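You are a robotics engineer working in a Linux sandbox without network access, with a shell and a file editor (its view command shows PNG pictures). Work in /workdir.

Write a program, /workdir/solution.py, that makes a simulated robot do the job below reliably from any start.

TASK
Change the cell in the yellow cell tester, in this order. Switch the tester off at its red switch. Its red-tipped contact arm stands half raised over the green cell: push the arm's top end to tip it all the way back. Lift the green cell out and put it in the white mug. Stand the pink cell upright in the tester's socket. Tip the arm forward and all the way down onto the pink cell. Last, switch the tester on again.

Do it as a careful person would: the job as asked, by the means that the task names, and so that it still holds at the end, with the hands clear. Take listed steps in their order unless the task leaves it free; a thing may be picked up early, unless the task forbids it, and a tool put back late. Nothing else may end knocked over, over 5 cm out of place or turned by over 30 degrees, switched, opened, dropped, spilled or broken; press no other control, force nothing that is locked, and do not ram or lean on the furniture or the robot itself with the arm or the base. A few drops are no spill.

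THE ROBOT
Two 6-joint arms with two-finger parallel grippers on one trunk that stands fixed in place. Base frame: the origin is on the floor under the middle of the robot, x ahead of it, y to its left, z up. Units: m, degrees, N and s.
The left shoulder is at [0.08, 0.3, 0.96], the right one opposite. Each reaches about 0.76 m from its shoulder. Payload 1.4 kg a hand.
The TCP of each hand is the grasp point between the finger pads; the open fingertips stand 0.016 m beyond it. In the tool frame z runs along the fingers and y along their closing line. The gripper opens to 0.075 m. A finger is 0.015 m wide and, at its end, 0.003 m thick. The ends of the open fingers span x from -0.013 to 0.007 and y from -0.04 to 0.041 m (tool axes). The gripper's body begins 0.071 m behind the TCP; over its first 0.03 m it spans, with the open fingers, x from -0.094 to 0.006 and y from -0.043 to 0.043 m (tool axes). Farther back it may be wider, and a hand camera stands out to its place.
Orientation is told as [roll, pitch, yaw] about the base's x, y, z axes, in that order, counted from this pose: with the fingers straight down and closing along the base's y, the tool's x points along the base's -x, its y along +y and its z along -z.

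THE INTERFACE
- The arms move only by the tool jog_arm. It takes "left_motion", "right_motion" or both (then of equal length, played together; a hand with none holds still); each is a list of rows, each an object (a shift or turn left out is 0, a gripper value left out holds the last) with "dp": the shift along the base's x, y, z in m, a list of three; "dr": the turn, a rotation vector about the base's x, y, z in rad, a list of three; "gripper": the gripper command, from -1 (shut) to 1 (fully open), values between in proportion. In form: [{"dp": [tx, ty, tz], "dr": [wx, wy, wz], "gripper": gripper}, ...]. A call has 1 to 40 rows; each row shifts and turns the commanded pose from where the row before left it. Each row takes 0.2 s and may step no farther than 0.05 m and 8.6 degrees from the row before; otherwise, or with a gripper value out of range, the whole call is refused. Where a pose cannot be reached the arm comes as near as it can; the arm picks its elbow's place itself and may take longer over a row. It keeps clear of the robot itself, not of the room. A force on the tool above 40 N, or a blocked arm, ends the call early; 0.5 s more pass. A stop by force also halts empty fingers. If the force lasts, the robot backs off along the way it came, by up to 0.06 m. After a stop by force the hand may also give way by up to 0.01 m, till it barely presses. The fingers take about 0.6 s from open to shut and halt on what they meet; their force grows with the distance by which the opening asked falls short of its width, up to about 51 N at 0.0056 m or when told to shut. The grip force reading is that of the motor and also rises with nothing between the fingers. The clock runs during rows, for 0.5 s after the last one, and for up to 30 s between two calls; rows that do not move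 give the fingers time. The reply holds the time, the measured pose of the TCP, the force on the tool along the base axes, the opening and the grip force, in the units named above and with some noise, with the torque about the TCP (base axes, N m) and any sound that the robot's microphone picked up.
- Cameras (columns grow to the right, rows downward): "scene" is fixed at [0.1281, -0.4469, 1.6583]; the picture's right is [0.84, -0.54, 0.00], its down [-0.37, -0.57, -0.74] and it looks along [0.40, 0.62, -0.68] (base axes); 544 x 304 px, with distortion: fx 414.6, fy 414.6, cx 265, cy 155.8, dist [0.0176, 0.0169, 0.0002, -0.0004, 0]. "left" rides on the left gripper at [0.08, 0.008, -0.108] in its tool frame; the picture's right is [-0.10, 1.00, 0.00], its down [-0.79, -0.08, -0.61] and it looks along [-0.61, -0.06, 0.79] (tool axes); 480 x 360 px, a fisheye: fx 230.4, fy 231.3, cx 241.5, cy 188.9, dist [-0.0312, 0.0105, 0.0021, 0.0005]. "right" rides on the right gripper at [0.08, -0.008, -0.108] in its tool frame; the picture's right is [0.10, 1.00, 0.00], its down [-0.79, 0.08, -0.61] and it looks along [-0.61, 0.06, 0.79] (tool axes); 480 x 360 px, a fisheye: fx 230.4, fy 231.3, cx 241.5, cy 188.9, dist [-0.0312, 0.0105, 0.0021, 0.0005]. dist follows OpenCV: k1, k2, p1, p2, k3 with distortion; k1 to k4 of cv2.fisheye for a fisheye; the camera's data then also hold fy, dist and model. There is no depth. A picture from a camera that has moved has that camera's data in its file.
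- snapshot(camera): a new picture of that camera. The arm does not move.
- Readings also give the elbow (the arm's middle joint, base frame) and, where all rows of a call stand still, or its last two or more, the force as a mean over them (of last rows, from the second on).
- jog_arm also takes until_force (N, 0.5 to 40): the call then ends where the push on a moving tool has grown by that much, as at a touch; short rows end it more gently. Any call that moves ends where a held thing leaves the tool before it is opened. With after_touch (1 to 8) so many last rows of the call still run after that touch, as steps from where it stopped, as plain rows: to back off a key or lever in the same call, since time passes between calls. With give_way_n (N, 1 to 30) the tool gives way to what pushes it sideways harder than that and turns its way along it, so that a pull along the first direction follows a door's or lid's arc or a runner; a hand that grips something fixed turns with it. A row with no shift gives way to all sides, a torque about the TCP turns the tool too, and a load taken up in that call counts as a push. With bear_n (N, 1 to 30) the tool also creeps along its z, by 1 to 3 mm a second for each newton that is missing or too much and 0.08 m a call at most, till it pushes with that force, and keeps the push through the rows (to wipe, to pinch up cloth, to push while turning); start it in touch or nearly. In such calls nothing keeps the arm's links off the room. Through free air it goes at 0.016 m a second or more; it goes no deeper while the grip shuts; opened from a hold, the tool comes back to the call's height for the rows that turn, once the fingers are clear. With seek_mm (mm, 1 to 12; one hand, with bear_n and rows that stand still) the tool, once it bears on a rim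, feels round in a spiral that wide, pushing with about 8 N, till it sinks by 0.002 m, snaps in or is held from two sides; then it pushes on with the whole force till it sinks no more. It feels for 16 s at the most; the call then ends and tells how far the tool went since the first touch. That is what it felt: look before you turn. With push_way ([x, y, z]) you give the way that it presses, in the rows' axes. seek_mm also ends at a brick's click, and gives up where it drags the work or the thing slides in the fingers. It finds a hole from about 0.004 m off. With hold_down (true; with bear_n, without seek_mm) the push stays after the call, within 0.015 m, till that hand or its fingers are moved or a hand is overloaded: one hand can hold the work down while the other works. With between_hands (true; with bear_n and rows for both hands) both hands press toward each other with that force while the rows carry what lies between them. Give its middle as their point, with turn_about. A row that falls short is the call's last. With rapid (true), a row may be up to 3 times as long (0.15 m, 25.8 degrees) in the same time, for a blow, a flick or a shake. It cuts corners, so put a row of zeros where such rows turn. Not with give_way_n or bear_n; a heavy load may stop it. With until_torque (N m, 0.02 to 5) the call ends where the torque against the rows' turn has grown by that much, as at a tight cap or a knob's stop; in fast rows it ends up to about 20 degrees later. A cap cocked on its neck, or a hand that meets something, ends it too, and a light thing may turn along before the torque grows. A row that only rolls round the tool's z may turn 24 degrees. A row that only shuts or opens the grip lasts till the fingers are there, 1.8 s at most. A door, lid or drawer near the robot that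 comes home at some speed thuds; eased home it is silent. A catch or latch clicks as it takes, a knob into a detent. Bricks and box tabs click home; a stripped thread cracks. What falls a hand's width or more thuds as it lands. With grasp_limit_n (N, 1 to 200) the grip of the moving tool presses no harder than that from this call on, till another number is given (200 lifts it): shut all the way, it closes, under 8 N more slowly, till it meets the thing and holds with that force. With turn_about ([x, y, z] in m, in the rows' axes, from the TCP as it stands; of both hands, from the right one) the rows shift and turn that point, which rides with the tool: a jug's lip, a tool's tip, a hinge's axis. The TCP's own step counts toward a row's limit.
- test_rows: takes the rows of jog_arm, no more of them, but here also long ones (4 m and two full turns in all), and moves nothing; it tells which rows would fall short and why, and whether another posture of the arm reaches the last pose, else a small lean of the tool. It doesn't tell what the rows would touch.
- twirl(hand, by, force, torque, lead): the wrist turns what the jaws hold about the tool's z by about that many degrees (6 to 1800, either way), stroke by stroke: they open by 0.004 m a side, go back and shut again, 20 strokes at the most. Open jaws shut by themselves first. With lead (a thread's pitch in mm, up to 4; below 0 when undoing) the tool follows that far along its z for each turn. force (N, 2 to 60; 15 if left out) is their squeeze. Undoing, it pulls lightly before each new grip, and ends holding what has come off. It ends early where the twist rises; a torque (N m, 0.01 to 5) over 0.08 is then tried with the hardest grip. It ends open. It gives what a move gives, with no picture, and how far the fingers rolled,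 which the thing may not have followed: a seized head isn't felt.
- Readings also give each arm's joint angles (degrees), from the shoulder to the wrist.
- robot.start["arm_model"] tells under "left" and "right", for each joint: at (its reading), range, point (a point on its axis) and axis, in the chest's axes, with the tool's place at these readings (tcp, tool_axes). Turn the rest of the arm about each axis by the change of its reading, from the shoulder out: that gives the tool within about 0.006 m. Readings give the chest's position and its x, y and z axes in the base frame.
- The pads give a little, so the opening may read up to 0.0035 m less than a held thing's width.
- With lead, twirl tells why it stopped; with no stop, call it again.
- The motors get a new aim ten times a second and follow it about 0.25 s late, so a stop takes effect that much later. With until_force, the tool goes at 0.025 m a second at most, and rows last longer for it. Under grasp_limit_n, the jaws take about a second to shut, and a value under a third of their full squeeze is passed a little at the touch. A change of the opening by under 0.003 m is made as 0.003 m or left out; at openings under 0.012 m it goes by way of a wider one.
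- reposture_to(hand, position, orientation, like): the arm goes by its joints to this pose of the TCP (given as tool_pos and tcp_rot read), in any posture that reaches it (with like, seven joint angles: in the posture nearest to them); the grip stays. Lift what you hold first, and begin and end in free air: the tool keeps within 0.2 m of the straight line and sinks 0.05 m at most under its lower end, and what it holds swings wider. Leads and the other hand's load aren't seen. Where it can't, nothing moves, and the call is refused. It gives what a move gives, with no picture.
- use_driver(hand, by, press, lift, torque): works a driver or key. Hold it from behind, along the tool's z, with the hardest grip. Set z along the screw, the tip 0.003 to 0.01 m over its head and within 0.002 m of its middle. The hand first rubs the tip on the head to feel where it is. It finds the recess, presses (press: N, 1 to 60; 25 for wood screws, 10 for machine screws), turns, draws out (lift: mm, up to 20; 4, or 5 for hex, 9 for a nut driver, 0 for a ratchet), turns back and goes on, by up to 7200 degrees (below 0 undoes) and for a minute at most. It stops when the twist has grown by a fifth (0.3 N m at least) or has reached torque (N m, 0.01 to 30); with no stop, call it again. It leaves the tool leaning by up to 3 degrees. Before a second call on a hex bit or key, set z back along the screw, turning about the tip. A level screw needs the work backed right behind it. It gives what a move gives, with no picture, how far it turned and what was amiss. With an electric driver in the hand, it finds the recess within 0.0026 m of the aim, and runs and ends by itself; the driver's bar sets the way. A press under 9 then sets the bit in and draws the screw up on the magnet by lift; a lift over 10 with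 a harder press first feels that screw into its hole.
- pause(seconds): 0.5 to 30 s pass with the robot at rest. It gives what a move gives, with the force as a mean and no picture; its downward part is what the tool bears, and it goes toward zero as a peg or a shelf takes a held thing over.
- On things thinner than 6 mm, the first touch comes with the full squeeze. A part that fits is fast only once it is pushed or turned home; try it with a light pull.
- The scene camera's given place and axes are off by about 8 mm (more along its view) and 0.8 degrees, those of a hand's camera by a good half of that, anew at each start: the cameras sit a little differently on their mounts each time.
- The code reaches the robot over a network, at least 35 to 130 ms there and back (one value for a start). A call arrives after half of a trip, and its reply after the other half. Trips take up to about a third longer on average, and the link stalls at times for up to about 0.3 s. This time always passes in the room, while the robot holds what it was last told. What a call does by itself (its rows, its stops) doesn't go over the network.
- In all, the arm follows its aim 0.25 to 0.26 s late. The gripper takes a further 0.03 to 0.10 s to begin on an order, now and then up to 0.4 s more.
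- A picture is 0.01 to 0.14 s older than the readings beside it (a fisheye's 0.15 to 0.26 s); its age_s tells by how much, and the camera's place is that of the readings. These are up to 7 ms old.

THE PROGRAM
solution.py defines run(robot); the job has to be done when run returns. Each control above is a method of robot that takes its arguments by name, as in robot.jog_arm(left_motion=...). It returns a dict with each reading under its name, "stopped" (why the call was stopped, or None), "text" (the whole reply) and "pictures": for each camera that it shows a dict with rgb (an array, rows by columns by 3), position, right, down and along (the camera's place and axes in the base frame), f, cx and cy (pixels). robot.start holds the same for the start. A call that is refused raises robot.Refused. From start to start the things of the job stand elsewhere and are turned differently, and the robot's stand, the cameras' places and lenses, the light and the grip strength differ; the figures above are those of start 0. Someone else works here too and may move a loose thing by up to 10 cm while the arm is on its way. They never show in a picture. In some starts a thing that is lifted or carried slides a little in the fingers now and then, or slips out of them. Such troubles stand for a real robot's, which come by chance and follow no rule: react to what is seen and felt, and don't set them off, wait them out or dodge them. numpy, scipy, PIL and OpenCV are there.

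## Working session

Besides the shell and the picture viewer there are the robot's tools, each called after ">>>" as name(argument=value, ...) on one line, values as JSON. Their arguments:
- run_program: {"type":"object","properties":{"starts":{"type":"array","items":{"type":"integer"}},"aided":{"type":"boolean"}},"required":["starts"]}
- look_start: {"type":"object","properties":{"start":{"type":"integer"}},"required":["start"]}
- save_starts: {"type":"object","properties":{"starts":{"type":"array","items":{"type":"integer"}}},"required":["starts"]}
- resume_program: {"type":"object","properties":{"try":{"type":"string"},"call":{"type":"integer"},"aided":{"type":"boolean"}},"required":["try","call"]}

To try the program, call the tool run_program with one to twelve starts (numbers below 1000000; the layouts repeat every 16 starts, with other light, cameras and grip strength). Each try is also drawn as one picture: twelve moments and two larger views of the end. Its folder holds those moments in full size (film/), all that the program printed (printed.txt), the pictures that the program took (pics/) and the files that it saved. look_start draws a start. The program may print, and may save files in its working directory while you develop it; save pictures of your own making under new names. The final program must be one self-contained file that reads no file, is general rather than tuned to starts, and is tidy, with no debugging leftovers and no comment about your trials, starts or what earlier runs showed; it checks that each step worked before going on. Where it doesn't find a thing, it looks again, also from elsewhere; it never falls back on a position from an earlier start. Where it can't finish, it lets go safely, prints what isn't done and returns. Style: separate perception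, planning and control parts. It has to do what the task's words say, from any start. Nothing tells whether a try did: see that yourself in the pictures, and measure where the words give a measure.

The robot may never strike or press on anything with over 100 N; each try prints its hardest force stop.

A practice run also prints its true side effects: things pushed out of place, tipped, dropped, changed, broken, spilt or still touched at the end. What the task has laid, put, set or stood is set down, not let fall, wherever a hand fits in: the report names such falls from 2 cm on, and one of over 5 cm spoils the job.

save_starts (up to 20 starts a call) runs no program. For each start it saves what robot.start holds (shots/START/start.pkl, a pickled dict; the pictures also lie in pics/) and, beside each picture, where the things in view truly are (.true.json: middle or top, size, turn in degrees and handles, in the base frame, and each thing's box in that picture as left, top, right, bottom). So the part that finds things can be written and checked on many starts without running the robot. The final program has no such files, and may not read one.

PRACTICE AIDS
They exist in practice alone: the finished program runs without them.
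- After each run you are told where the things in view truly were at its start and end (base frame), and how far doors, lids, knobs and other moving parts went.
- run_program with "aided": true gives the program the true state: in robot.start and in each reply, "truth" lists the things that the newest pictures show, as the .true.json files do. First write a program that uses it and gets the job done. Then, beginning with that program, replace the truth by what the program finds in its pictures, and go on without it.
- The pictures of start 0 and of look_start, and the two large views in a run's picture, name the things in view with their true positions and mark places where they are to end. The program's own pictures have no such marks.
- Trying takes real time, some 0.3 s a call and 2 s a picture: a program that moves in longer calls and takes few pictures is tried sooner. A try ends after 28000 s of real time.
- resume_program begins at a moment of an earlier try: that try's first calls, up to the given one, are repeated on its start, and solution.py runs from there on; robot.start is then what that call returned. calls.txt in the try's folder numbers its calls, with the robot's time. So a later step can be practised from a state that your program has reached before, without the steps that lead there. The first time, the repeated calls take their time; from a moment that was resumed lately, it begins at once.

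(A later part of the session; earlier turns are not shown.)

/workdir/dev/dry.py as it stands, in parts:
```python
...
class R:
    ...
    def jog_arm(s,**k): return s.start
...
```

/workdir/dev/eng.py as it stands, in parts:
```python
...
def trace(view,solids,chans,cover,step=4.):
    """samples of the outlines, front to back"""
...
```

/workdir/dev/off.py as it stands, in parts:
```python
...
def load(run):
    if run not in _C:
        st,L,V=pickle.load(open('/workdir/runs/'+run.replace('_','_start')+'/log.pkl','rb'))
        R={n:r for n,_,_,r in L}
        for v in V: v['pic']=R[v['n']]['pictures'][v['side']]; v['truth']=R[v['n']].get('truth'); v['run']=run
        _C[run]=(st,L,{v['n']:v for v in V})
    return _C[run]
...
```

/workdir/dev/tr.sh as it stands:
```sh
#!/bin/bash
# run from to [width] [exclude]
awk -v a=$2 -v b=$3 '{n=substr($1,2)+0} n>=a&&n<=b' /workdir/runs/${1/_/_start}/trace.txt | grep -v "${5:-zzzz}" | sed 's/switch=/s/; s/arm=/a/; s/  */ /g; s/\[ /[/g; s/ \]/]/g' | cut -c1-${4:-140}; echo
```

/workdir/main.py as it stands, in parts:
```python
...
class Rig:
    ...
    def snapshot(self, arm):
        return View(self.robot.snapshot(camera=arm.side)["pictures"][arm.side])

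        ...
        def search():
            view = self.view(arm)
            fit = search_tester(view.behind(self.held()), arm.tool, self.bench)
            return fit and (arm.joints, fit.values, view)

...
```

View /workdir/my/m.png

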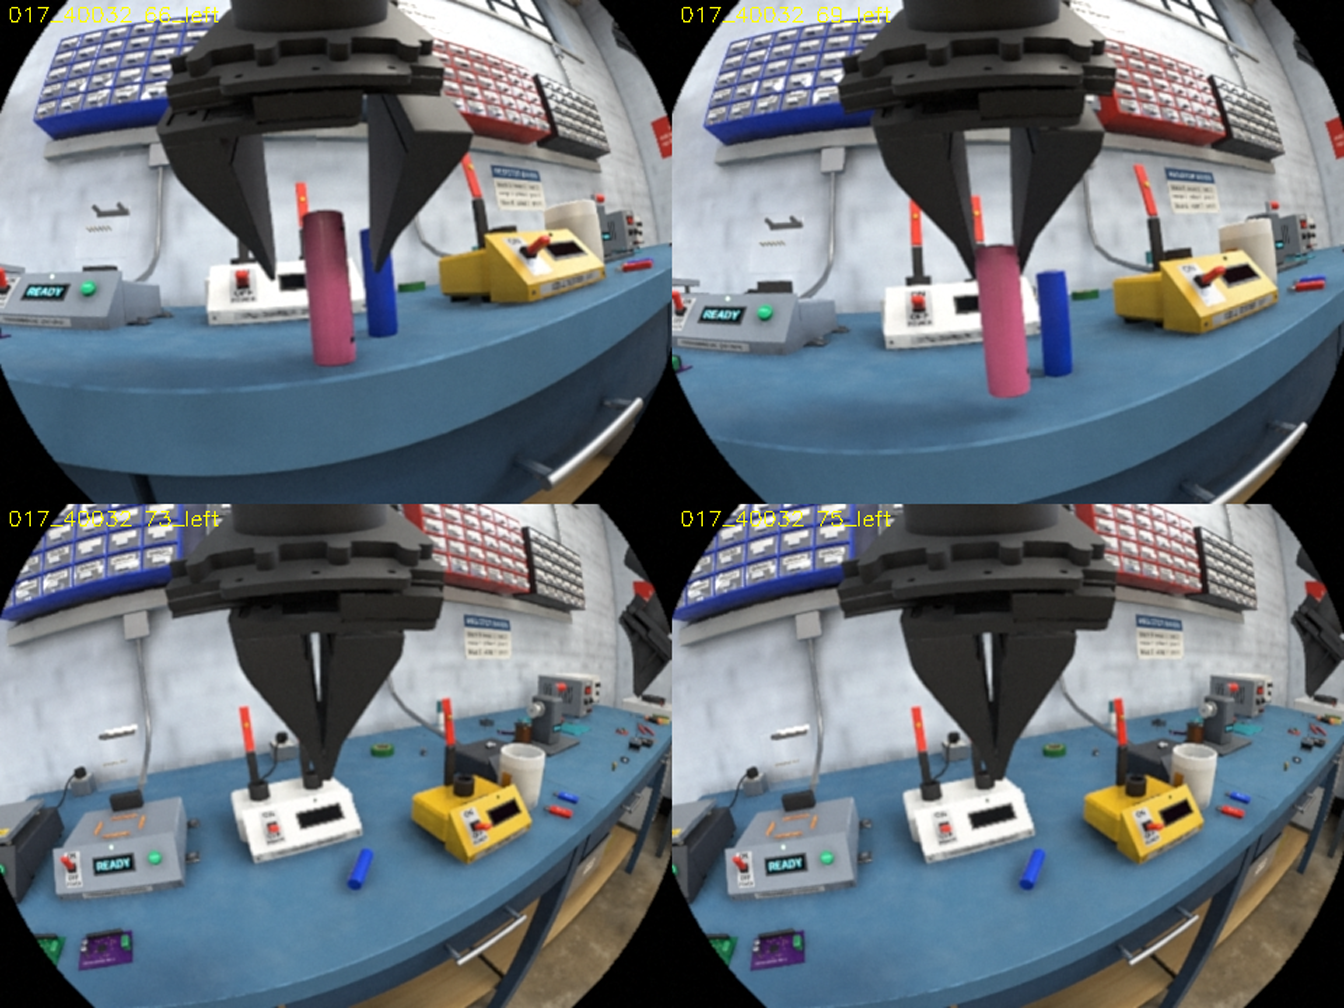

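```bash
cd /workdir && cat dev/wrap.py | head -120; cat runs/017_start40032/printed.txt | head -20
```

```text
# ===== development recorder =====
import pickle as _pk, time as _tm, traceback as _tb
np.set_printoptions(precision=1, suppress=True, linewidth=200)
_LOG = []; _F = None; _N = [0]; _T = [None]; _RIG = [None]
def _say(*a):
    print(f"[{_N[0]}]", *a, file=_F, flush=True)
def _truth():
    t = _T[0]
    if not t: return ""
    o = []
    for th in t:
        n = th["name"]
        if n.startswith("cell tester") and "now" in th: o.append(f"{n.split()[-1]}={th['now']}")
        elif n in ("lithium cell", "blank mug"): o.append(n.split()[-1][0] + ",".join(f"{1e3*c:.0f}" for c in th["centre"]) + (f"/{th['tilt']}" if th.get("tilt") else ""))
    return " ".join(o)
class _Robot:
    def __init__(s, r): s._r = r; s.start = r.start; s.Refused = r.Refused; _T[0] = r.start.get("truth")
    def __getattr__(s, n):
        f = getattr(s._r, n)
        def g(**k):
            _N[0] += 1; t0 = _tm.time(); r = f(**k); r["real"] = _tm.time() - t0; _LOG.append((_N[0], n, k, r))
            if "truth" in r and n == "snapshot": _T[0] = r["truth"]
            if r.get("stopped"): _say("STOPPED", r["stopped"])
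            for key in r:
                if "sound" in key or "heard" in key or "micro" in key: _say("SOUND", key, r[key])
            return r
        return g
def _ps(T):
    z = T[:3, 2]
    return f"{T[:3,3]*1e3} h{np.degrees(np.arctan2(z[1], z[0])):.0f} p{np.degrees(np.arccos(-z[2])):.0f}"
def _hook(owner, name, after):
    f = owner[name] if isinstance(owner, dict) else getattr(owner, name)
    def g(*a, **k):
        n0 = _N[0]; r = f(*a, **k)
        try: after(r, n0, *a, **k)
        except Exception: _say("hook", name, _tb.format_exc()[-300:])
        return r
    if isinstance(owner, dict): owner[name] = g
    else: setattr(owner, name, g)
def _gap(goal, arm, point=np.zeros(3)):
    g = pose_gap(goal @ frame(point), arm.tool @ frame(point)); return f"gap {g[:3]*1e3} {np.degrees(np.linalg.norm(g[3:])):.1f} F{arm.force}"
_G = globals(); _FIT = [None]; _VIEWS = []
_hook(_G, "track_tester", lambda r, n0, v, tool, *a, **k: _FIT.__setitem__(0, (r or Fit(tool, 0, 0), tool)))
def _looked(r, n0, rig, arm, **k):
    f, tool = _FIT[0]; g = pose_gap(f.values, tool); _RIG[0] = rig
    _say("look", arm.side[0], f.agreeing, f"{f.share:.2f}", g[:3] * 1e3, f"{np.degrees(np.linalg.norm(g[3:])):.1f}", "|", _truth())
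    _keep(r, n0, rig, arm)
def _keep(r, n0, rig, arm):
    if _VIEWS and _VIEWS[-1]["n"] == _N[0]: _VIEWS.pop()
    _VIEWS.append(dict(n=_N[0], side=arm.side, tool=arm.tool, mount=arm.mount, opening=arm.opening, load=arm.load, holds=arm.holds, bench=copy.deepcopy(vars(rig.bench)), hidden=r.hidden.copy(), base=arm.linkage.base.copy(), reading=arm.linkage.reading(arm.joints)))
_hook(Rig, "look", _looked); _hook(Rig, "view", _keep)
def _surveyed(r, n0, rig):
    _say("survey", {k: str(v[:3, 3] * 1e3) for k, v in rig.bench.things.items()}, len(rig.bare), "|", _truth())
_hook(Rig, "survey", _surveyed)
_hook(_G, "fit_mount", lambda r, n0, v, told: _say("mount", r[1], (inverse(told) @ r[0])[:3, 3] * 1e3))
_hook(_G, "search_tester", lambda r, n0, v, tool, *a: _say("search", r and (r.agreeing, round(r.share, 2), str((tool[:3, 3] - r.values[:3, 3]) * 1e3))))
_hook(Rig, "travel", lambda r, n0, rig, arm, goal, *a, **k: _say("travel", arm.side[0], _ps(goal), _gap(goal, arm)))
_hook(Arm, "slide", lambda r, n0, arm, poses, *a, **k: _say("slide", arm.side[0], _ps(poses[-1]), _gap(poses[-1], arm)))
_hook(Arm, "settle", lambda r, n0, arm, goal, tol, point=np.zeros(3): _say("settle", _N[0] - n0, _gap(goal, arm, point)))
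_hook(Arm, "press", lambda r, n0, arm, goal, way, *a, **k: _say("press", _N[0] - n0, _gap(goal, arm), f"along {pose_gap(goal, arm.tool)[:3] @ way * 1e3:.1f}"))
_hook(Arm, "grip", lambda r, n0, arm, o, *a, **k: _say("grip", arm.side[0], o, arm.opening))
_hook(Rig, "measure", lambda r, n0, rig, name, *a: _say("measure", name, r and round(r, 1)))
_hook(_G, "find_upright", lambda r, n0, v, c, *a, **k: _say("find", c, r and f"{r.values[:3,3]*1e3} {r.agreeing} {r.share:.2f}"))
_hook(_G, "find_lying", lambda r, n0, v, c, *a, **k: _say("lying", c, r and f"{carry(r.values, .0325*Z)*1e3} h{heading_of(r.values):.0f} {r.agreeing} {r.share:.2f}"))
_hook(_G, "polarised", lambda r, n0, v, c, tool, load: _say("polarity", "kept" if r[:3, 2] @ load[:3, 2] > 0 else "flipped"))
_hook(_G, "fit_held", lambda r, n0, v, c, tool, load, *a, **k: _say("cell", c, None if r is None else f"{(tool@r)[:3,3]*1e3} tilt {np.degrees((tool@r)[:2,2])} moved {(tool@r-tool@load)[:3,3]*1e3}"))
def _inmug(r, n0, v, mug, c):
    inside = v.cover(Part(carry(mug, drum(MUG_RADIUS - MUG_WALL, [MUG_HEIGHT]))), np.zeros_like(v.hidden), 0) > v.hidden
    _say("inmug", r, inside.sum(), round(v.likeness(c)[inside].mean(), 3))
_hook(_G, "mug_holds", _inmug)
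_hook(_G, "enter_socket", lambda r, n0, *a: r or _say("SETBACK on the rim"))
_hook(_G, "display_is_lit", lambda r, n0, v: _say("lit", r))
_hook(Setback, "__init__", lambda r, n0, s, *a: _say("SETBACK", *a))
def _named(name, step):
    def g(rig): _say("=====", name); return step(rig)
    return name, g
STEPS[:] = [_named(*s) for s in STEPS]
_run = run
def run(robot):
    global _F
    _F = open("trace.txt", "w"); t = _tm.time()
    try: _run(_Robot(robot))
    except Exception: _say(_tb.format_exc()); print(_tb.format_exc()[-500:])
    _say("end", _tm.strftime("%H:%M:%S"), round(_tm.time() - t), "s real", round(_tm.process_time()), "cpu")
    _pk.dump((robot.start, _LOG, _VIEWS), open("log.pkl", "wb"))
Stopped, as the pink cell is not found. Not done: stand the pink cell in the socket; lower the contact arm onto the pink cell; switch the tester on; make sure that it all holds
```

```bash
cd /workdir && python3 - <<'E'
import glob,re
import numpy as np
for f in sorted(glob.glob('runs/0*/trace.txt')):
    out=[]
    for l in open(f):
        m=re.search(r'^\[(\d+)\] cell (\w+) .*moved \[([^\]]*)\]',l)
        if m:
            v=np.array(m.group(3).split(),float)
            if np.abs(v).max()>3.5: out.append((m.group(1),m.group(2),v.tolist()))
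        if 'left the tool' in l: out.append(l.strip()[:60])
    if out: print(f.split('/')[1],out)
E
```

```text
007_start1 [('63', 'pink', [2.9, -4.0, -1.4])]
008_start10 [('44', 'green', [2.6, 1.5, -4.7])]
015_start10 [('48', 'green', [-0.6, -0.3, -3.9])]
015_start5 [('99', 'pink', [-4.5, 0.4, -1.3])]
016_start11 [('81', 'pink', [-3.9, 0.5, -1.2])]
016_start12 [('97', 'pink', [-3.6, 0.3, -2.3])]
017_start31023 [('50', 'green', [-0.4, -0.1, -8.7]), ('52', 'green', [1.3, 0.6, 8.2])]
017_start37029 [('51', 'green', [-2.4, 0.2, -5.7])]
017_start40032 [('69', 'pink', [-1.5, -0.1, -13.0]), '[70] STOPPED stopped in row 7 (left hand): the held thing le']
```

```bash
cd /workdir && python3 - <<'E'
import pickle
st,L,V=pickle.load(open('/workdir/runs/017_start40032/log.pkl','rb'))
for n,name,k,r in L:
    if n in (67,68,70,71):
        print(n,name,{a:(b if not a.endswith('motion') else len(b)) for a,b in k.items()})
        print('  ',r['text'][:900].replace('\n',' | '))
E
dev/tr.sh 017_40032 36 52 200; dev/tr.sh 017_31023 40 58 200;  dev/tr.sh 017_37029 42 58 200
```

```text
67 jog_arm {'left_motion': 2, 'grasp_limit_n': 25}
   time: 143.6 | left_tool_pos: [0.5048, 0.2033, 0.9154] | left_tcp_rot: [0.6, -61.8, -14.4] | left_wrist_force: [2.8, -0.7, -0.1] | left_mean force: [2.64, -0.62, -0.99] | left_wrist_torque: [0.02, -0.12, -0.02] | left_opening: 0.0175 | left_grip_force: 23.8 | left_joint angles: [11.8, 9.5, 0.0, 131.5, -22.8, 88.4, -1.2] | left_elbow: [0.122, 0.287, 1.2199] | right_tool_pos: [0.4396, -0.2521, 1.0828] | right_tcp_rot: [0.0, -38.6, 19.8] | right_wrist_force: [1.7, 0.3, -0.7] | right_mean force: [2.31, 0.25, 1.18] | right_wrist_torque: [0.02, -0.04, 0.0] | right_opening: 0.0008 | right_grip_force: 0.0 | right_joint angles: [4.4, 2.0, 0.0, 84.5, 55.9, 80.5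, -12.1] | right_elbow: [0.0889, -0.298, 1.224] | left joints allow a turn about the tool's z of: [120.0, -120.0] | chest position: [-0.0001, -0.0, 0.96] | chest axes: [[1.0, 0.0, 0.0], [0.0, 1.0, 0.0], [0.0, 0.0, 1.0]]
68 jog_arm {'left_motion': 14}
   time: 147.0 | left_tool_pos: [0.5026, 0.2033, 0.9411] | left_tcp_rot: [0.5, -60.8, -14.3] | left_wrist_force: [1.3, 0.3, -3.9] | left_wrist_torque: [0.0, -0.06, -0.01] | left_opening: 0.0173 | left_grip_force: 21.9 | left_joint angles: [11.9, 5.7, 0.0, 128.0, -14.5, 88.4, -1.2] | left_elbow: [0.105, 0.2899, 1.223] | right_tool_pos: [0.4396, -0.2522, 1.0828] | right_tcp_rot: [0.0, -38.6, 19.8] | right_wrist_force: [1.2, -0.5, 0.7] | right_wrist_torque: [-0.02, -0.06, 0.0] | right_opening: 0.0008 | right_grip_force: 0.0 | right_joint angles: [4.4, 1.9, 0.0, 84.6, 55.9, 80.5, -12.1] | right_elbow: [0.0889, -0.298, 1.224] | left joints allow a turn about the tool's z of: [120.0, -120.0] | chest position: [-0.0001, -0.0, 0.96] | chest axes: [[1.0, 0.0, 0.0], [0.0, 1.0, 0.0], [0.0, 0.0, 1.0]]
70 jog_arm {'left_motion': 34}
   time: 150.3 | left_tool_pos: [0.5052, 0.2022, 0.9997] | left_tcp_rot: [0.6, -61.3, -14.5] | left_wrist_force: [-0.1, 1.1, -2.9] | left_wrist_torque: [0.02, -0.05, -0.05] | left_opening: 0.0 | left_grip_force: 0.0 | left_joint angles: [11.9, 0.9, 0.0, 119.1, -1.3, 88.4, -1.2] | left_elbow: [0.083, 0.2951, 1.2241] | right_tool_pos: [0.4396, -0.2521, 1.0826] | right_tcp_rot: [0.0, -38.6, 19.8] | right_wrist_force: [1.5, -0.1, 0.2] | right_wrist_torque: [0.0, -0.02, 0.02] | right_opening: 0.0008 | right_grip_force: 0.2 | right_joint angles: [4.4, 2.0, 0.0, 84.6, 55.9, 80.5, -12.1] | right_elbow: [0.0889, -0.298, 1.224] | left joints allow a turn about the tool's z of: [120.0, -120.0] | chest position: [-0.0001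, -0.0, 0.96] | chest axes: [[1.0, 0.0, 0.0], [0.0, 1.0, 0.0], [0.0, 0.0, 1.0]] | stopped in row 7 (left hand): the held thing left the tool; the commanded pose is now the measured one
71 jog_arm {'left_motion': 13}
   time: 153.5 | left_tool_pos: [0.5065, 0.2028, 1.0743] | left_tcp_rot: [0.5, -62.2, -14.3] | left_wrist_force: [0.2, -0.5, -2.4] | left_wrist_torque: [0.02, -0.08, -0.01] | left_opening: 0.0 | left_grip_force: 0.2 | left_joint angles: [11.8, -1.6, 0.0, 105.0, 14.4, 88.3, -1.2] | left_elbow: [0.0718, 0.2969, 1.2241] | right_tool_pos: [0.4396, -0.2521, 1.0826] | right_tcp_rot: [0.0, -38.6, 19.8] | right_wrist_force: [-0.5, -0.1, 0.0] | right_wrist_torque: [0.0, 0.02, -0.02] | right_opening: 0.0008 | right_grip_force: 0.2 | right_joint angles: [4.4, 2.0, 0.0, 84.6, 55.9, 80.5, -12.1] | right_elbow: [0.0889, -0.298, 1.224] | left joints allow a turn about the tool's z of: [120.0, -120.0] | chest position: [-0.0001, -0.0, 0.96] | chest axes: [[1.0, 0.0, 0.0], [0.0, 1.0, 0.0], [0.0, 0.0, 1.0]] | heard: thud, thud
[36] travel r [-57. -5.8 146.2] h6 p55 gap [0.3 0.6 0.3] 0.3 F[-5.8 -4.8 -1.7]
[37] look r 341 0.96 [-0.7 0.2 1.4] 1.1 | 
[38] slide r [0. 0. 106.] h6 p55 gap [-1.5 -1.3 -0.5] 0.3 F[-7. -3.9 -1.4]
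[39] look r 430 0.98 [0.2 0. -0.5] 0.2 | 
[41] settle 2 gap [-0. 0.1 0.2] 0.9 F[2.6 0.8 0.7]
[42] look r 440 0.98 [0.1 0.1 0.1] 0.1 | 
[43] grip r 0 0.0173
[44] slide r [0.1 -0.1 150.7] h5 p55 gap [1.4 0.7 4.8] 0.5 F[-6.3 -4.2 -1.7]
[44] settle 0 gap [1.4 0.7 4.8] 0.5 F[-6.3 -4.2 -1.7]
[45] look r 234 0.97 [0.6 0.4 -0.7] 0.2 | 
[45] cell green [0.2 -0.9 89.3] tilt [0.1 0.7] moved [1.8 0.5 0.]
[46] travel r [-42.6 -128.9 177.9] h15 p45 gap [0.3 0.9 5.6] 1.0 F[6.4 1.8 1.7]
[47] look r 254 0.95 [-1.1 -0.1 0.2] 0.6 | 
[47] cell green [-54. -131.5 117.1] tilt [11.1 1.6] moved [-0.9 -0.3 -0.]
[47] find mug [-14.6 -129. -0.8] 77 0.97
[48] slide r [-11.6 -128.2 165.] h15 p45 gap [1.1 0.5 2.1] 0.5 F[-8.2 -2.1 -3.6]
[49] look r 239 0.95 [0. 0.5 0.5] 0.2 | 
[49] cell green [-22. -130.4 108.1] tilt [11.3 2.4] moved [-0.2 -0.1 -0.]
[49] find mug [-15.6 -129.1 -0.5] 78 0.99
[50] slide r [-8.8 -127.3 85.7] h15 p35 gap [0.2 -1. 0.] 0.3 F[-8.5 -1.9 -1.6]
[50] settle 0 gap [0.2 -1. 0.] 0.3 F[-8.5 -1.9 -1.6]
[51] slide r [-8.8 -127.3 70.7] h15 p35 gap [0.6 0.2 2.4] 0.5 F[7.6 2.2 0.6]
[51] press 0 gap [0.6 0.2 2.4] 0.5 F[7.6 2.2 0.6] along -2.4
[52] grip r 0.0219 0.0222

[41] settle 2 gap [-0.2 0.4 0.] 0.9 F[1.9 1.2 1.5]
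[42] look r 399 0.90 [0.2 -0.3 -0.1] 0.1 | 
[43] grip r 0 0.0173
[44] slide r [0.6 -0.2 151.2] h20 p60 gap [1.3 0.8 6.7] 0.7 F[-6.7 -3.8 -1.9]
[45] settle 1 gap [-0.4 -0.2 2.7] 0.2 F[-1.1 -1. -1.2]
[46] look r 263 0.96 [0.3 0.1 -1.1] 0.2 | 
[46] cell green [-0.7 -0.1 91.4] tilt [0.3 -0.7] moved [-1.5 -0.9 0.1]
[47] travel r [-37.2 -126.6 177.3] h19 p50 gap [0. 0.5 5.] 0.7 F[5.5 2.6 2.]
[48] look r 238 0.91 [1.4 0.4 0.5] 0.4 | 
[48] cell green [-44.2 -130.4 117.4] tilt [8. 3.5] moved [2.5 0.9 -0.8]
[48] find mug [-15. -129.2 -0.4] 75 0.99
[49] slide r [-11.2 -127.7 164.9] h19 p50 gap [0.6 -0.3 -0.4] 0.4 F[-6.8 -2. -3.2]
[50] look r 218 0.91 [-0.4 -0.5 0.] 0.2 | 
[50] cell green [-21.1 -131.4 101.1] tilt [7.5 2.9] moved [-0.4 -0.1 -8.7]
[50] find mug [-15.5 -129.3 -0.2] 74 0.94
[51] settle 1 gap [0.7 0.2 1.7] 0.3 F[0.7 -0.2 -1.3]
[52] look r 218 0.93 [0.1 0.1 -0.1] 0.1 | 
[52] cell green [-18.7 -130.3 115.6] tilt [7.6 2.8] moved [1.3 0.6 8.2]
[52] find mug [-15.6 -129.2 -0.1] 70 0.95
[53] settle 1 gap [0.1 -0. 3.5] 1.0 F[2. 0.3 0.2]
[54] look r 221 0.93 [0.1 -0.1 0.3] 0.1 | 
[54] cell green [-21.4 -131.5 106.5] tilt [8.9 3.3] moved [-0.6 -0.3 0.3]
[54] find mug [-15.5 -129.4 -0.1] 75 0.93
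[55] slide r [-6. -126.2 88.2] h19 p40 gap [-0.6 0.9 -1.7] 0.3 F[-5.1 -1.6 -1.7]
[55] settle 0 gap [-0.6 0.9 -1.7] 0.3 F[-5.1 -1.6 -1.7]
[56] slide r [-6. -126.2 73.2] h19 p40 gap [-0.5 0.4 0.5] 0.2 F[6.5 2.3 1.4]
[56] press 0 gap [-0.5 0.4 0.5] 0.2 F[6.5 2.3 1.4] along -0.5
[57] grip r 0.0219 0.0224
[58] slide r [-6. -126.2 133.2] h19 p50 gap [-2.1 0.3 1.1] 0.7 F[5.7 2. 1.1]

[42] grip r 0.046 0.0456
[43] travel r [-55.3 -15.2 146.2] h15 p55 gap [-1.9 -2.1 -2.5] 0.5 F[0.7 0.4 1.6]
[44] look r 331 0.97 [-0.3 -1.7 -3.1] 0.9 | 
[45] slide r [0. 0. 106.] h15 p55 gap [1.1 0.6 0.4] 0.4 F[-6.3 -3. -1.3]
[46] look r 412 0.97 [-0.4 0.2 -0.5] 0.2 | 
[47] grip r 0 0.0173
[48] slide r [-1.1 -0.4 151.1] h15 p55 gap [1.6 0.8 4.1] 0.8 F[-6.7 -3.6 -3.3]
[48] settle 0 gap [1.6 0.8 4.1] 0.8 F[-6.7 -3.6 -3.3]
[49] look r 244 0.98 [0.7 -0.2 -0.4] 0.1 | 
[49] cell green [-0.7 -1.2 90.4] tilt [-0.9 0.1] moved [2.4 0.5 -0.2]
[50] travel r [-41.8 -128.2 178.1] h14 p45 gap [-0.4 1.2 3.5] 0.7 F[5.7 1.8 2.4]
[51] look r 240 0.93 [-0.2 1.3 1.5] 0.4 | 
[51] cell green [-51.3 -129.9 114.6] tilt [9.6 1.7] moved [-2.4 0.2 -5.7]
[51] find mug [-14.9 -129. -0.6] 74 1.00
[52] slide r [-10.7 -128.2 171.] h14 p45 gap [0.4 -0.1 0.5] 0.4 F[-7.7 -0.9 -4.1]
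[53] look r 215 0.91 [0. -0.2 0.2] 0.1 | 
[53] cell green [-20. -129.5 108.4] tilt [10. 1.6] moved [0.8 0.3 -0.8]
[53] find mug [-15.6 -129. -0.5] 70 0.99
[54] slide r [-8.8 -127.3 85.7] h14 p35 gap [-0.5 -0.2 -2.3] 0.2 F[-0.1 -0. 0.1]
[54] settle 0 gap [-0.5 -0.2 -2.3] 0.2 F[-0.1 -0. 0.1]
[55] slide r [-8.8 -127.3 70.7] h14 p35 gap [-0.3 -0.2 1.] 0.4 F[6.7 2.2 0.5]
[55] press 0 gap [-0.3 -0.2 1.] 0.4 F[6.7 2.2 0.5] along -1.0
[56] grip r 0.0219 0.0223
[57] slide r [-8.8 -127.3 130.7] h14 p45 gap [-0.9 0.1 0.2] 0.2 F[6.6 0.6 0.7]
[58] travel r [41.8 -155.4 160.1] h14 p50 gap [-0.3 -0.2 -3.3] 0.9 F[9.8 2.3 4.]
```

```bash
cd /workdir && cat > solution.py <<'E'
def cells(r):
    return [(t["centre"], t.get("tilt")) for t in r.get("truth", []) if t["name"] == "lithium cell"]

def say(tag, r):
    print(tag, r["time"], r["left_tool_pos"], r["left_opening"], r["left_grip_force"], r["stopped"], cells(r))

def run(robot):
    for i in range(5):
        say("snap", robot.snapshot(camera="left"))
        robot.pause(seconds=0.5)
    for i in range(4):
        r = robot.jog_arm(left_motion=[{"dp": [0, 0, 0.005]}] * 2)
        say("snap", robot.snapshot(camera="left"))
E
python3 - <<'E'
import glob,re
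import numpy as np
for f in sorted(glob.glob('/workdir/runs/01[17]*/trace.txt')):
    P={}
    for l in open(f):
        if '] survey' in l:
            for k,v in re.findall(r"'(\w+)': '\[([^\]]*)\]'",l):
                P.setdefault(k,[]).append(np.array(v.split(),float)[:2])
    print(f.split('/')[3],{k:round(float(np.ptp([p for p in v if k!='pink' or np.hypot(*p)>20],axis=0).max()),1) for k,v in P.items() if k!='green'})
E
```

```text
011_start20012 {'blue': 0.0, 'mug': 0.0, 'pink': 0.0}
011_start21013 {'blue': 0.0, 'mug': 0.0, 'pink': 0.0}
011_start22014 {'blue': 0.0, 'mug': 0.0, 'pink': 0.0}
011_start23015 {'blue': 0.0, 'mug': 0.0, 'pink': 0.0}
011_start24016 {'blue': 0.0, 'mug': 0.0, 'pink': 0.0}
011_start25017 {'blue': 0.0, 'mug': 0.0, 'pink': 0.0}
011_start26018 {'blue': 0.0, 'mug': 0.0, 'pink': 0.0}
011_start27019 {'blue': 0.0, 'mug': 0.0, 'pink': 0.0}
011_start28020 {'blue': 0.0, 'mug': 0.0, 'pink': 0.0}
011_start29021 {'blue': 0.0, 'mug': 0.0, 'pink': 0.0}
011_start3002 {'blue': 0.0, 'mug': 0.0, 'pink': 0.0}
011_start4003 {'blue': 0.0, 'mug': 0.0, 'pink': 0.0}
017_start30022 {'blue': 1.5, 'mug': 1.6, 'pink': 0.7}
017_start31023 {'blue': 2.2, 'mug': 1.9, 'pink': 0.4}
017_start32024 {'blue': 2.7, 'mug': 1.8, 'pink': 0.7}
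017_start33025 {'blue': 1.8, 'mug': 2.1, 'pink': 1.6}
017_start34026 {'blue': 3.0, 'mug': 5.7, 'pink': 0.9}
017_start35027 {'blue': 6.8, 'mug': 2.8, 'pink': 1.2}
017_start36028 {'blue': 5.0, 'mug': 2.7, 'pink': 2.3}
017_start37029 {'blue': 2.3, 'mug': 1.1, 'pink': 4.5}
017_start38030 {'blue': 3.3, 'mug': 1.6, 'pink': 0.6}
017_start39031 {'blue': 3.0, 'mug': 3.0, 'pink': 1.5}
017_start40032 {'blue': 1.0, 'mug': 3.1, 'pink': 5.0}
017_start41033 {'blue': 1.2, 'mug': 1.4, 'pink': 0.8}
```

>>> resume_program(try="017_start40032", call=68, aided=true)

```text
start 40032: the program crashed; ended at 147 s after 1 calls; force stops 0; side effects: cell is still touched; picture: runs/018_start40032/film.png
truly, at the start (base frame, m): cell tester power switch middle [0.556, 0.011, 0.914], turned to 44.0 degrees (shut 0.0, open 44.0); cell tester contact arm middle [0.644, -0.03, 1.004], turned to 44.9 degrees (shut 0.0, open 100.0); lithium cell middle [0.63, -0.03, 0.943], turned 0.0 degrees; blank mug middle [0.615, -0.178, 0.907], turned 0.0 degrees; lithium cell middle [0.504, 0.202, 0.893], turned -34.0 degrees; cell tester socket top [0.63, -0.03, 0.91], turned -90.0 degrees; memory stick middle [0.556, -0.249, 0.864], turned -80.0 degrees; memory stick middle [0.537, -0.185, 0.864], turned -74.0 degrees; lithium cell middle [0.55, 0.16, 0.893], turned 0.0 degrees; brass nozzle middle [0.54, -0.5, 0.869], turned 0.0 degrees; unprogrammed circuit board middle [0.56, 0.48, 0.866], turned -83.0 degrees; file dock start button middle [0.674, -0.284, 0.9], slid to -0.0 (shut 0.0, open 0.004); cell charger power switch middle [0.687, 0.244, 0.905], turned to -0.0 degrees (shut 0.0, open 44.0); pasted circuit board middle [0.56, 0.58, 0.866], turned -90.0 degrees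; ball bearing middle [0.54, -0.6, 0.865], turned 0.0 degrees; cell tester middle [0.607, -0.03, 0.918], turned -90.0 degrees
truly, at the end (base frame, m): cell tester power switch middle [0.547, 0.011, 0.905], turned to -0.0 degrees (shut 0.0, open 44.0); cell tester contact arm middle [0.671, -0.03, 1.013], turned to 100.0 degrees (shut 0.0, open 100.0); blank mug middle [0.615, -0.178, 0.907], turned -1.0 degrees; lithium cell middle [0.502, 0.203, 0.905], turned -23.0 degrees; cell tester socket top [0.63, -0.03, 0.91], turned -90.0 degrees; lithium cell middle [0.55, 0.16, 0.893], turned 0.0 degrees; cell charger power switch middle [0.687, 0.244, 0.905], turned to -0.0 degrees (shut 0.0, open 44.0); memory stick middle [0.556, -0.249, 0.864], turned -80.0 degrees; memory stick middle [0.537, -0.185, 0.864], turned -74.0 degrees; cell tester middle [0.607, -0.03, 0.918], turned -90.0 degrees; cell charger middle [0.757, 0.2, 0.918], turned -90.0 degrees; programming jig start button middle [0.679, 0.41, 0.9], slid to -0.0 (shut 0.0, open 0.004); unprogrammed circuit board middle [0.56, 0.48, 0.866], turned -83.0 degrees; file dock start button middle [0.674, -0.284, 0.9], slid to -0.0 (shut 0.0, open 0.004); electronics bench second drawer middle [0.642, 0.02, 0.746], slid to 0.0 (shut 0.0, open 0.34); cell charger left contact arm middle [0.828, 0.245, 1.014], turned to 100.0 degrees (shut 0.0, open 100.0)
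truly, parts that move: cell tester power switch turns from 0 (shut) to 44 (open) degrees: 44 at the start, -0 to 44 on the way, -0 at the end; cell tester contact arm turns from 0 (shut) to 100 (open) degrees: 44.9 at the start, 44.7 to 100 on the way, 100 at the end; file dock start button slides from 0 (shut) to 4 (open) mm: -0 at the start, -0 to -0 on the way, -0 at the end; cell charger power switch turns from 0 (shut) to 44 (open) degrees: -0 at the start, -0 to -0 on the way, -0 at the end; cell charger left contact arm turns from 0 (shut) to 100 (open) degrees: 100 at the start, 100 to 100 on the way, 100 at the end; electronics bench second drawer slides from 0 (shut) to 340 (open) mm: 0 at the start, 0 to 0 on the way, 0 at the end; cell charger right contact arm turns from 0 (shut) to 100 (open) degrees: 100 at the start, 100 to 100 on the way, 100 at the end; coil winder bobbin turns from 0 (shut) to 360 (open) degrees: -0 at the start, -0 to -0 on the way, -0 at the end
Traceback (most recent call last):
  File "solution.py", line 9, in run
    say("snap", robot.snapshot(camera="left"))
    ~~~^^^^^^^^^^^^^^^^^^^^^^^^^^^^^^^^^^^^^^^
  File "solution.py", line 5, in say
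    print(tag, r["time"], r["left_tool_pos"], r["left_opening"], r["left_grip_force"], r["stopped"], cells(r))
               ~^^^^^^^^
KeyError: 'time'
```

```bash
cd /workdir && cat > solution.py <<'E'
def cells(r):
    return [(t["centre"], t.get("tilt")) for t in r.get("truth", []) if t["name"] == "lithium cell" and t["centre"][1] > 0.18]

def say(robot, r):
    print(r["time"], r["left_tool_pos"], r["left_opening"], r["left_grip_force"], r["stopped"], cells(robot.snapshot(camera="left")))

def run(robot):
    for i in range(5):
        say(robot, robot.pause(seconds=0.5))
    for i in range(6):
        say(robot, robot.jog_arm(left_motion=[{"dp": [0, 0, 0.005]}] * 2))
E
```

```text
(no output)
```

>>> resume_program(try="017_start40032", call=68, aided=true)

```text
start 40032: the program ran to its end; ended at 160 s after 22 calls; force stops 0; side effects: none; picture: runs/019_start40032/film.png
truly, at the start (base frame, m): cell tester power switch middle [0.556, 0.011, 0.914], turned to 44.0 degrees (shut 0.0, open 44.0); cell tester contact arm middle [0.644, -0.03, 1.004], turned to 44.9 degrees (shut 0.0, open 100.0); lithium cell middle [0.63, -0.03, 0.943], turned 0.0 degrees; blank mug middle [0.615, -0.178, 0.907], turned 0.0 degrees; lithium cell middle [0.504, 0.202, 0.893], turned -34.0 degrees; cell tester socket top [0.63, -0.03, 0.91], turned -90.0 degrees; memory stick middle [0.556, -0.249, 0.864], turned -80.0 degrees; memory stick middle [0.537, -0.185, 0.864], turned -74.0 degrees; lithium cell middle [0.55, 0.16, 0.893], turned 0.0 degrees; brass nozzle middle [0.54, -0.5, 0.869], turned 0.0 degrees; unprogrammed circuit board middle [0.56, 0.48, 0.866], turned -83.0 degrees; file dock start button middle [0.674, -0.284,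 0.9], slid to -0.0 (shut 0.0, open 0.004); cell charger power switch middle [0.687, 0.244, 0.905], turned to -0.0 degrees (shut 0.0, open 44.0); pasted circuit board middle [0.56, 0.58, 0.866], turned -90.0 degrees; ball bearing middle [0.54, -0.6, 0.865], turned 0.0 degrees; cell tester middle [0.607, -0.03, 0.918], turned -90.0 degrees
truly, at the end (base frame, m): cell tester power switch middle [0.547, 0.011, 0.905], turned to -0.0 degrees (shut 0.0, open 44.0); cell tester contact arm middle [0.671, -0.03, 1.013], turned to 100.0 degrees (shut 0.0, open 100.0); blank mug middle [0.615, -0.178, 0.907], turned -1.0 degrees; lithium cell middle [0.503, 0.207, 0.893], turned -24.0 degrees; cell tester socket top [0.63, -0.03, 0.91], turned -90.0 degrees; lithium cell middle [0.55, 0.16, 0.893], turned 0.0 degrees; cell charger power switch middle [0.687, 0.244, 0.905], turned to -0.0 degrees (shut 0.0, open 44.0); memory stick middle [0.556, -0.249, 0.864], turned -80.0 degrees; memory stick middle [0.537, -0.185, 0.864], turned -74.0 degrees; cell tester middle [0.607, -0.03, 0.918], turned -90.0 degrees; cell charger middle [0.757, 0.2, 0.918], turned -90.0 degrees; programming jig start button middle [0.679, 0.41, 0.9], slid to -0.0 (shut 0.0, open 0.004); file dock start button middle [0.674, -0.284, 0.9], slid to -0.0 (shut 0.0, open 0.004); unprogrammed circuit board middle [0.56, 0.48, 0.866], turned -83.0 degrees; cell charger left contact arm middle [0.828, 0.245, 1.014], turned to 100.0 degrees (shut 0.0, open 100.0); cell charger right contact arm middle [0.828, 0.155, 1.014], turned to 100.0 degrees (shut 0.0, open 100.0)
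truly, parts that move: cell tester power switch turns from 0 (shut) to 44 (open) degrees: 44 at the start, -0 to 44 on the way, -0 at the end; cell tester contact arm turns from 0 (shut) to 100 (open) degrees: 44.9 at the start, 44.9 to 100 on the way, 100 at the end; file dock start button slides from 0 (shut) to 4 (open) mm: -0 at the start, -0 to -0 on the way, -0 at the end; cell charger power switch turns from 0 (shut) to 44 (open) degrees: -0 at the start, -0 to -0 on the way, -0 at the end; programming jig start button slides from 0 (shut) to 4 (open) mm: -0 at the start, -0 to -0 on the way, -0 at the end; electronics bench second drawer slides from 0 (shut) to 340 (open) mm: 0 at the start, 0 to 0 on the way, 0 at the end; cell charger left contact arm turns from 0 (shut) to 100 (open) degrees: 100 at the start, 100 to 100 on the way, 100 at the end; cell charger right contact arm turns from 0 (shut) to 100 (open) degrees: 100 at the start, 100 to 100 on the way, 100 at the end
148.2 [0.505, 0.2031, 0.9456] 0.0008 0.2 None [([0.503, 0.207, 0.893], 0)]
149.4 [0.505, 0.2031, 0.9456] 0.0008 0.0 None [([0.503, 0.207, 0.893], 0)]
150.7 [0.505, 0.2031, 0.9456] 0.0008 0.0 None [([0.503, 0.207, 0.893], 0)]
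152.1 [0.505, 0.2031, 0.9456] 0.0008 0.1 None [([0.503, 0.207, 0.893], 0)]
153.3 [0.505, 0.2031, 0.9456] 0.0008 0.2 None [([0.503, 0.207, 0.893], 0)]
154.4 [0.5032, 0.2037, 0.9468] 0.0008 0.0 None [([0.503, 0.207, 0.893], 0)]
155.4 [0.5029, 0.2036, 0.9582] 0.0008 0.0 None [([0.503, 0.207, 0.893], 0)]
156.5 [0.5037, 0.2036, 0.9687] 0.0008 0.0 None [([0.503, 0.207, 0.893], 0)]
157.6 [0.5044, 0.2039, 0.9781] 0.0008 0.1 None [([0.503, 0.207, 0.893], 0)]
158.7 [0.5044, 0.2036, 0.9874] 0.0008 0.0 None [([0.503, 0.207, 0.893], 0)]
159.8 [0.5049, 0.2037, 0.9977] 0.0008 0.1 None [([0.503, 0.207, 0.893], 0)]
```

```bash
cd /workdir && cat > solution.py <<'E'
def cells(r):
    return [(t["centre"], t.get("tilt")) for t in r.get("truth", []) if t["name"] == "lithium cell" and t["centre"][1] > 0.18]

def say(robot, r):
    print(r["time"], r["left_tool_pos"], r["left_opening"], r["left_grip_force"], r["stopped"], cells(robot.snapshot(camera="left")))

def run(robot):
    say(robot, robot.jog_arm(left_motion=[{"gripper": -1}, {"dp": [0, 0, 0]}], grasp_limit_n=200))
    for i in range(8):
        say(robot, robot.jog_arm(left_motion=[{"dp": [0, 0, 0.008]}]))
E
```

```text
(no output)
```

>>> resume_program(try="017_start40032", call=66, aided=true)

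```text
start 40032: the program ran to its end; ended at 150 s after 18 calls; force stops 0; side effects: cell is still touched; picture: runs/020_start40032/film.png
truly, at the start (base frame, m): cell tester power switch middle [0.556, 0.011, 0.914], turned to 44.0 degrees (shut 0.0, open 44.0); cell tester contact arm middle [0.644, -0.03, 1.004], turned to 44.9 degrees (shut 0.0, open 100.0); lithium cell middle [0.63, -0.03, 0.943], turned 0.0 degrees; blank mug middle [0.615, -0.178, 0.907], turned 0.0 degrees; lithium cell middle [0.504, 0.202, 0.893], turned -34.0 degrees; cell tester socket top [0.63, -0.03, 0.91], turned -90.0 degrees; memory stick middle [0.556, -0.249, 0.864], turned -80.0 degrees; memory stick middle [0.537, -0.185, 0.864], turned -74.0 degrees; lithium cell middle [0.55, 0.16, 0.893], turned 0.0 degrees; brass nozzle middle [0.54, -0.5, 0.869], turned 0.0 degrees; unprogrammed circuit board middle [0.56, 0.48, 0.866], turned -83.0 degrees; file dock start button middle [0.674, -0.284, 0.9], slid to -0.0 (shut 0.0, open 0.004); cell charger power switch middle [0.687, 0.244, 0.905], turned to -0.0 degrees (shut 0.0, open 44.0); pasted circuit board middle [0.56, 0.58, 0.866], turned -90.0 degrees; ball bearing middle [0.54, -0.6, 0.865], turned 0.0 degrees; cell tester middle [0.607, -0.03, 0.918], turned -90.0 degrees
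truly, at the end (base frame, m): cell tester power switch middle [0.547, 0.011, 0.905], turned to -0.0 degrees (shut 0.0, open 44.0); cell tester contact arm middle [0.671, -0.03, 1.013], turned to 100.0 degrees (shut 0.0, open 100.0); blank mug middle [0.615, -0.178, 0.907], turned -1.0 degrees; lithium cell middle [0.501, 0.203, 0.943], turned -30.0 degrees; cell tester socket top [0.63, -0.03, 0.91], turned -90.0 degrees; lithium cell middle [0.55, 0.16, 0.893], turned 0.0 degrees; cell charger power switch middle [0.687, 0.244, 0.905], turned to -0.0 degrees (shut 0.0, open 44.0); memory stick middle [0.556, -0.249, 0.864], turned -80.0 degrees; memory stick middle [0.537, -0.185, 0.864], turned -74.0 degrees; cell tester middle [0.607, -0.03, 0.918], turned -90.0 degrees; cell charger middle [0.757, 0.2, 0.918], turned -90.0 degrees; programming jig start button middle [0.679, 0.41, 0.9], slid to -0.0 (shut 0.0, open 0.004); file dock start button middle [0.674, -0.284, 0.9], slid to -0.0 (shut 0.0, open 0.004); unprogrammed circuit board middle [0.56, 0.48, 0.866], turned -83.0 degrees; electronics bench second drawer middle [0.642, 0.02, 0.746], slid to 0.0 (shut 0.0, open 0.34); cell charger left contact arm middle [0.828, 0.245, 1.014], turned to 100.0 degrees (shut 0.0, open 100.0)
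truly, parts that move: cell tester power switch turns from 0 (shut) to 44 (open) degrees: 44 at the start, -0 to 44 on the way, -0 at the end; cell tester contact arm turns from 0 (shut) to 100 (open) degrees: 44.9 at the start, 44.7 to 100 on the way, 100 at the end; file dock start button slides from 0 (shut) to 4 (open) mm: -0 at the start, -0 to -0 on the way, -0 at the end; cell charger power switch turns from 0 (shut) to 44 (open) degrees: -0 at the start, -0 to -0 on the way, -0 at the end; cell charger left contact arm turns from 0 (shut) to 100 (open) degrees: 100 at the start, 100 to 100 on the way, 100 at the end; electronics bench second drawer slides from 0 (shut) to 340 (open) mm: 0 at the start, 0 to 0 on the way, 0 at the end; cell charger right contact arm turns from 0 (shut) to 100 (open) degrees: 100 at the start, 100 to 100 on the way, 100 at the end; coil winder bobbin turns from 0 (shut) to 360 (open) degrees: -0 at the start, -0 to -0 on the way, -0 at the end
142.3 [0.5045, 0.2029, 0.9145] 0.0172 50.7 None [([0.504, 0.203, 0.893], 1)]
143.2 [0.5001, 0.2046, 0.9164] 0.0172 51.5 None [([0.499, 0.204, 0.894], 1)]
144.1 [0.5014, 0.2034, 0.9259] 0.0185 0.2 None [([0.501, 0.204, 0.902], 0)]
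145.0 [0.501, 0.2042, 0.9332] 0.017 50.8 None [([0.5, 0.204, 0.909], 0)]
145.9 [0.5016, 0.2041, 0.9412] 0.017 51.2 None [([0.5, 0.204, 0.917], 0)]
146.8 [0.5015, 0.2043, 0.9481] 0.017 51.5 None [([0.5, 0.204, 0.924], 0)]
147.7 [0.5014, 0.204, 0.9562] 0.0175 49.6 None [([0.5, 0.203, 0.926], 2)]
148.6 [0.5019, 0.2035, 0.964] 0.017 50.5 None [([0.501, 0.203, 0.934], 2)]
149.5 [0.5021, 0.2034, 0.9729] 0.017 51.0 None [([0.501, 0.203, 0.943], 2)]
```

```bash
cd /workdir && python3 - <<'E'
import pickle
st,L,V=pickle.load(open('/workdir/runs/017_start40032/log.pkl','rb'))
rows={n:k['left_motion'] for n,name,k,r in L if n in (68,70)}
src='''
def cells(r):
    return [(t["centre"], t.get("tilt")) for t in r.get("truth", []) if t["name"] == "lithium cell" and t["centre"][1] > 0.17 or t["name"] == "lithium cell" and t["centre"][2] > 0.92]

def say(robot, r):
    print(r["time"], r["left_tool_pos"], r["left_opening"], r["left_grip_force"], r["stopped"], cells(robot.snapshot(camera="left")))

ROWS=%r
def run(robot):
    say(robot, robot.jog_arm(left_motion=[{"gripper": -1}, {"dp": [0, 0, 0]}], grasp_limit_n=200))
    say(robot, robot.jog_arm(left_motion=ROWS[68]))
    say(robot, robot.pause(seconds=0.5))
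    say(robot, robot.jog_arm(left_motion=ROWS[70]))
    for i in range(12):
        say(robot, robot.jog_arm(left_motion=[{"dp": [0, 0, 0.008*(-1)**i]}]*2))
''' % rows
open('solution.py','w').write(src)
E
```

```text
(no output)
```

>>> resume_program(try="017_start40032", call=66, aided=true)

```text
start 40032: the program ran to its end; ended at 168 s after 32 calls; force stops 0; side effects: cell is still touched; picture: runs/021_start40032/film.png
truly, at the start (base frame, m): cell tester power switch middle [0.556, 0.011, 0.914], turned to 44.0 degrees (shut 0.0, open 44.0); cell tester contact arm middle [0.644, -0.03, 1.004], turned to 44.9 degrees (shut 0.0, open 100.0); lithium cell middle [0.63, -0.03, 0.943], turned 0.0 degrees; blank mug middle [0.615, -0.178, 0.907], turned 0.0 degrees; lithium cell middle [0.504, 0.202, 0.893], turned -34.0 degrees; cell tester socket top [0.63, -0.03, 0.91], turned -90.0 degrees; memory stick middle [0.556, -0.249, 0.864], turned -80.0 degrees; memory stick middle [0.537, -0.185, 0.864], turned -74.0 degrees; lithium cell middle [0.55, 0.16, 0.893], turned 0.0 degrees; brass nozzle middle [0.54, -0.5, 0.869], turned 0.0 degrees; unprogrammed circuit board middle [0.56, 0.48, 0.866], turned -83.0 degrees; file dock start button middle [0.674, -0.284, 0.9], slid to -0.0 (shut 0.0, open 0.004); cell charger power switch middle [0.687, 0.244, 0.905], turned to -0.0 degrees (shut 0.0, open 44.0); pasted circuit board middle [0.56, 0.58, 0.866], turned -90.0 degrees; ball bearing middle [0.54, -0.6, 0.865], turned 0.0 degrees; cell tester middle [0.607, -0.03, 0.918], turned -90.0 degrees
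truly, at the end (base frame, m): cell tester power switch middle [0.547, 0.011, 0.905], turned to -0.0 degrees (shut 0.0, open 44.0); cell tester contact arm middle [0.671, -0.03, 1.013], turned to 100.0 degrees (shut 0.0, open 100.0); blank mug middle [0.615, -0.178, 0.907], turned -1.0 degrees; lithium cell middle [0.622, -0.035, 0.978], turned -54.0 degrees; cell tester socket top [0.63, -0.03, 0.91], turned -90.0 degrees; cell tester middle [0.607, -0.03, 0.918], turned -90.0 degrees; memory stick middle [0.537, -0.185, 0.864], turned -74.0 degrees; lithium cell middle [0.55, 0.16, 0.893], turned 0.0 degrees; memory stick middle [0.556, -0.249, 0.864], turned -80.0 degrees; electronics bench second drawer middle [0.642, 0.02, 0.746], slid to 0.0 (shut 0.0, open 0.34); file dock start button middle [0.674, -0.284, 0.9], slid to -0.0 (shut 0.0, open 0.004); cell charger right contact arm middle [0.828, 0.155, 1.014], turned to 100.0 degrees (shut 0.0, open 100.0); cell charger middle [0.757, 0.2, 0.918], turned -90.0 degrees; cell charger power switch middle [0.687, 0.244, 0.905], turned to -0.0 degrees (shut 0.0, open 44.0); brass nozzle middle [0.54, -0.5, 0.869], turned 0.0 degrees; belt pulley middle [0.93, -0.18, 0.869], turned 84.0 degrees
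truly, parts that move: cell tester power switch turns from 0 (shut) to 44 (open) degrees: 44 at the start, -0 to 44 on the way, -0 at the end; cell tester contact arm turns from 0 (shut) to 100 (open) degrees: 44.9 at the start, 44.9 to 100 on the way, 100 at the end; file dock start button slides from 0 (shut) to 4 (open) mm: -0 at the start, -0 to -0 on the way, -0 at the end; cell charger power switch turns from 0 (shut) to 44 (open) degrees: -0 at the start, -0 to -0 on the way, -0 at the end; programming jig start button slides from 0 (shut) to 4 (open) mm: -0 at the start, -0 to -0 on the way, -0 at the end; electronics bench second drawer slides from 0 (shut) to 340 (open) mm: 0 at the start, 0 to 0 on the way, 0 at the end; cell charger left contact arm turns from 0 (shut) to 100 (open) degrees: 100 at the start, 100 to 100 on the way, 100 at the end; cell charger right contact arm turns from 0 (shut) to 100 (open) degrees: 100 at the start, 100 to 100 on the way, 100 at the end
142.4 [0.5045, 0.2027, 0.9144] 0.0172 50.9 None [([0.504, 0.203, 0.893], 1)]
145.8 [0.5027, 0.2034, 0.9407] 0.0172 51.2 None [([0.501, 0.204, 0.919], 1)]
147.0 [0.5027, 0.2034, 0.9409] 0.0172 50.5 None [([0.501, 0.204, 0.919], 1)]
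154.6 [0.626, -0.0348, 1.0244] 0.0172 50.8 None [([0.625, -0.034, 0.999], 2)]
155.7 [0.6249, -0.0351, 1.0444] 0.0172 51.0 None [([0.624, -0.035, 1.021], 1)]
156.8 [0.6257, -0.0359, 1.0155] 0.0172 51.2 None [([0.625, -0.035, 0.99], 3)]
157.9 [0.6258, -0.0353, 1.049] 0.0172 51.6 None [([0.625, -0.035, 1.026], 0)]
159.0 [0.6261, -0.0359, 1.0107] 0.0172 50.7 None [([0.624, -0.035, 0.985], 3)]
160.1 [0.626, -0.0356, 1.0459] 0.0172 51.5 None [([0.625, -0.036, 1.022], 0)]
161.3 [0.626, -0.0358, 1.0083] 0.0172 51.1 None [([0.624, -0.035, 0.984], 3)]
162.4 [0.6259, -0.0364, 1.0465] 0.0172 50.9 None [([0.625, -0.036, 1.023], 0)]
163.5 [0.6256, -0.0357, 1.0058] 0.0172 50.7 None [([0.623, -0.035, 0.981], 4)]
164.6 [0.6263, -0.0365, 1.0493] 0.0172 50.8 None [([0.625, -0.036, 1.026], 0)]
165.7 [0.6258, -0.0357, 1.0084] 0.0172 51.0 None [([0.624, -0.035, 0.983], 4)]
166.7 [0.6254, -0.0363, 1.0459] 0.0172 50.9 None [([0.624, -0.036, 1.022], 1)]
167.8 [0.6245, -0.0357, 1.0034] 0.0172 51.0 None [([0.622, -0.035, 0.978], 4)]
```

```bash
cd /workdir && cat > solution.py <<'E'
def cells(r):
    return [(t["centre"], t.get("tilt")) for t in r.get("truth", []) if t["name"] == "lithium cell" and t["centre"][1] > 0.18]

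def say(robot, r):
    print(r["time"], r["left_tool_pos"], r["left_opening"], r["left_grip_force"], r["stopped"], cells(robot.snapshot(camera="left")))

def run(robot):
    for i in range(8):
        say(robot, robot.jog_arm(left_motion=[{"dp": [0, 0, 0.008]}]))
E
```

```text
(no output)
```

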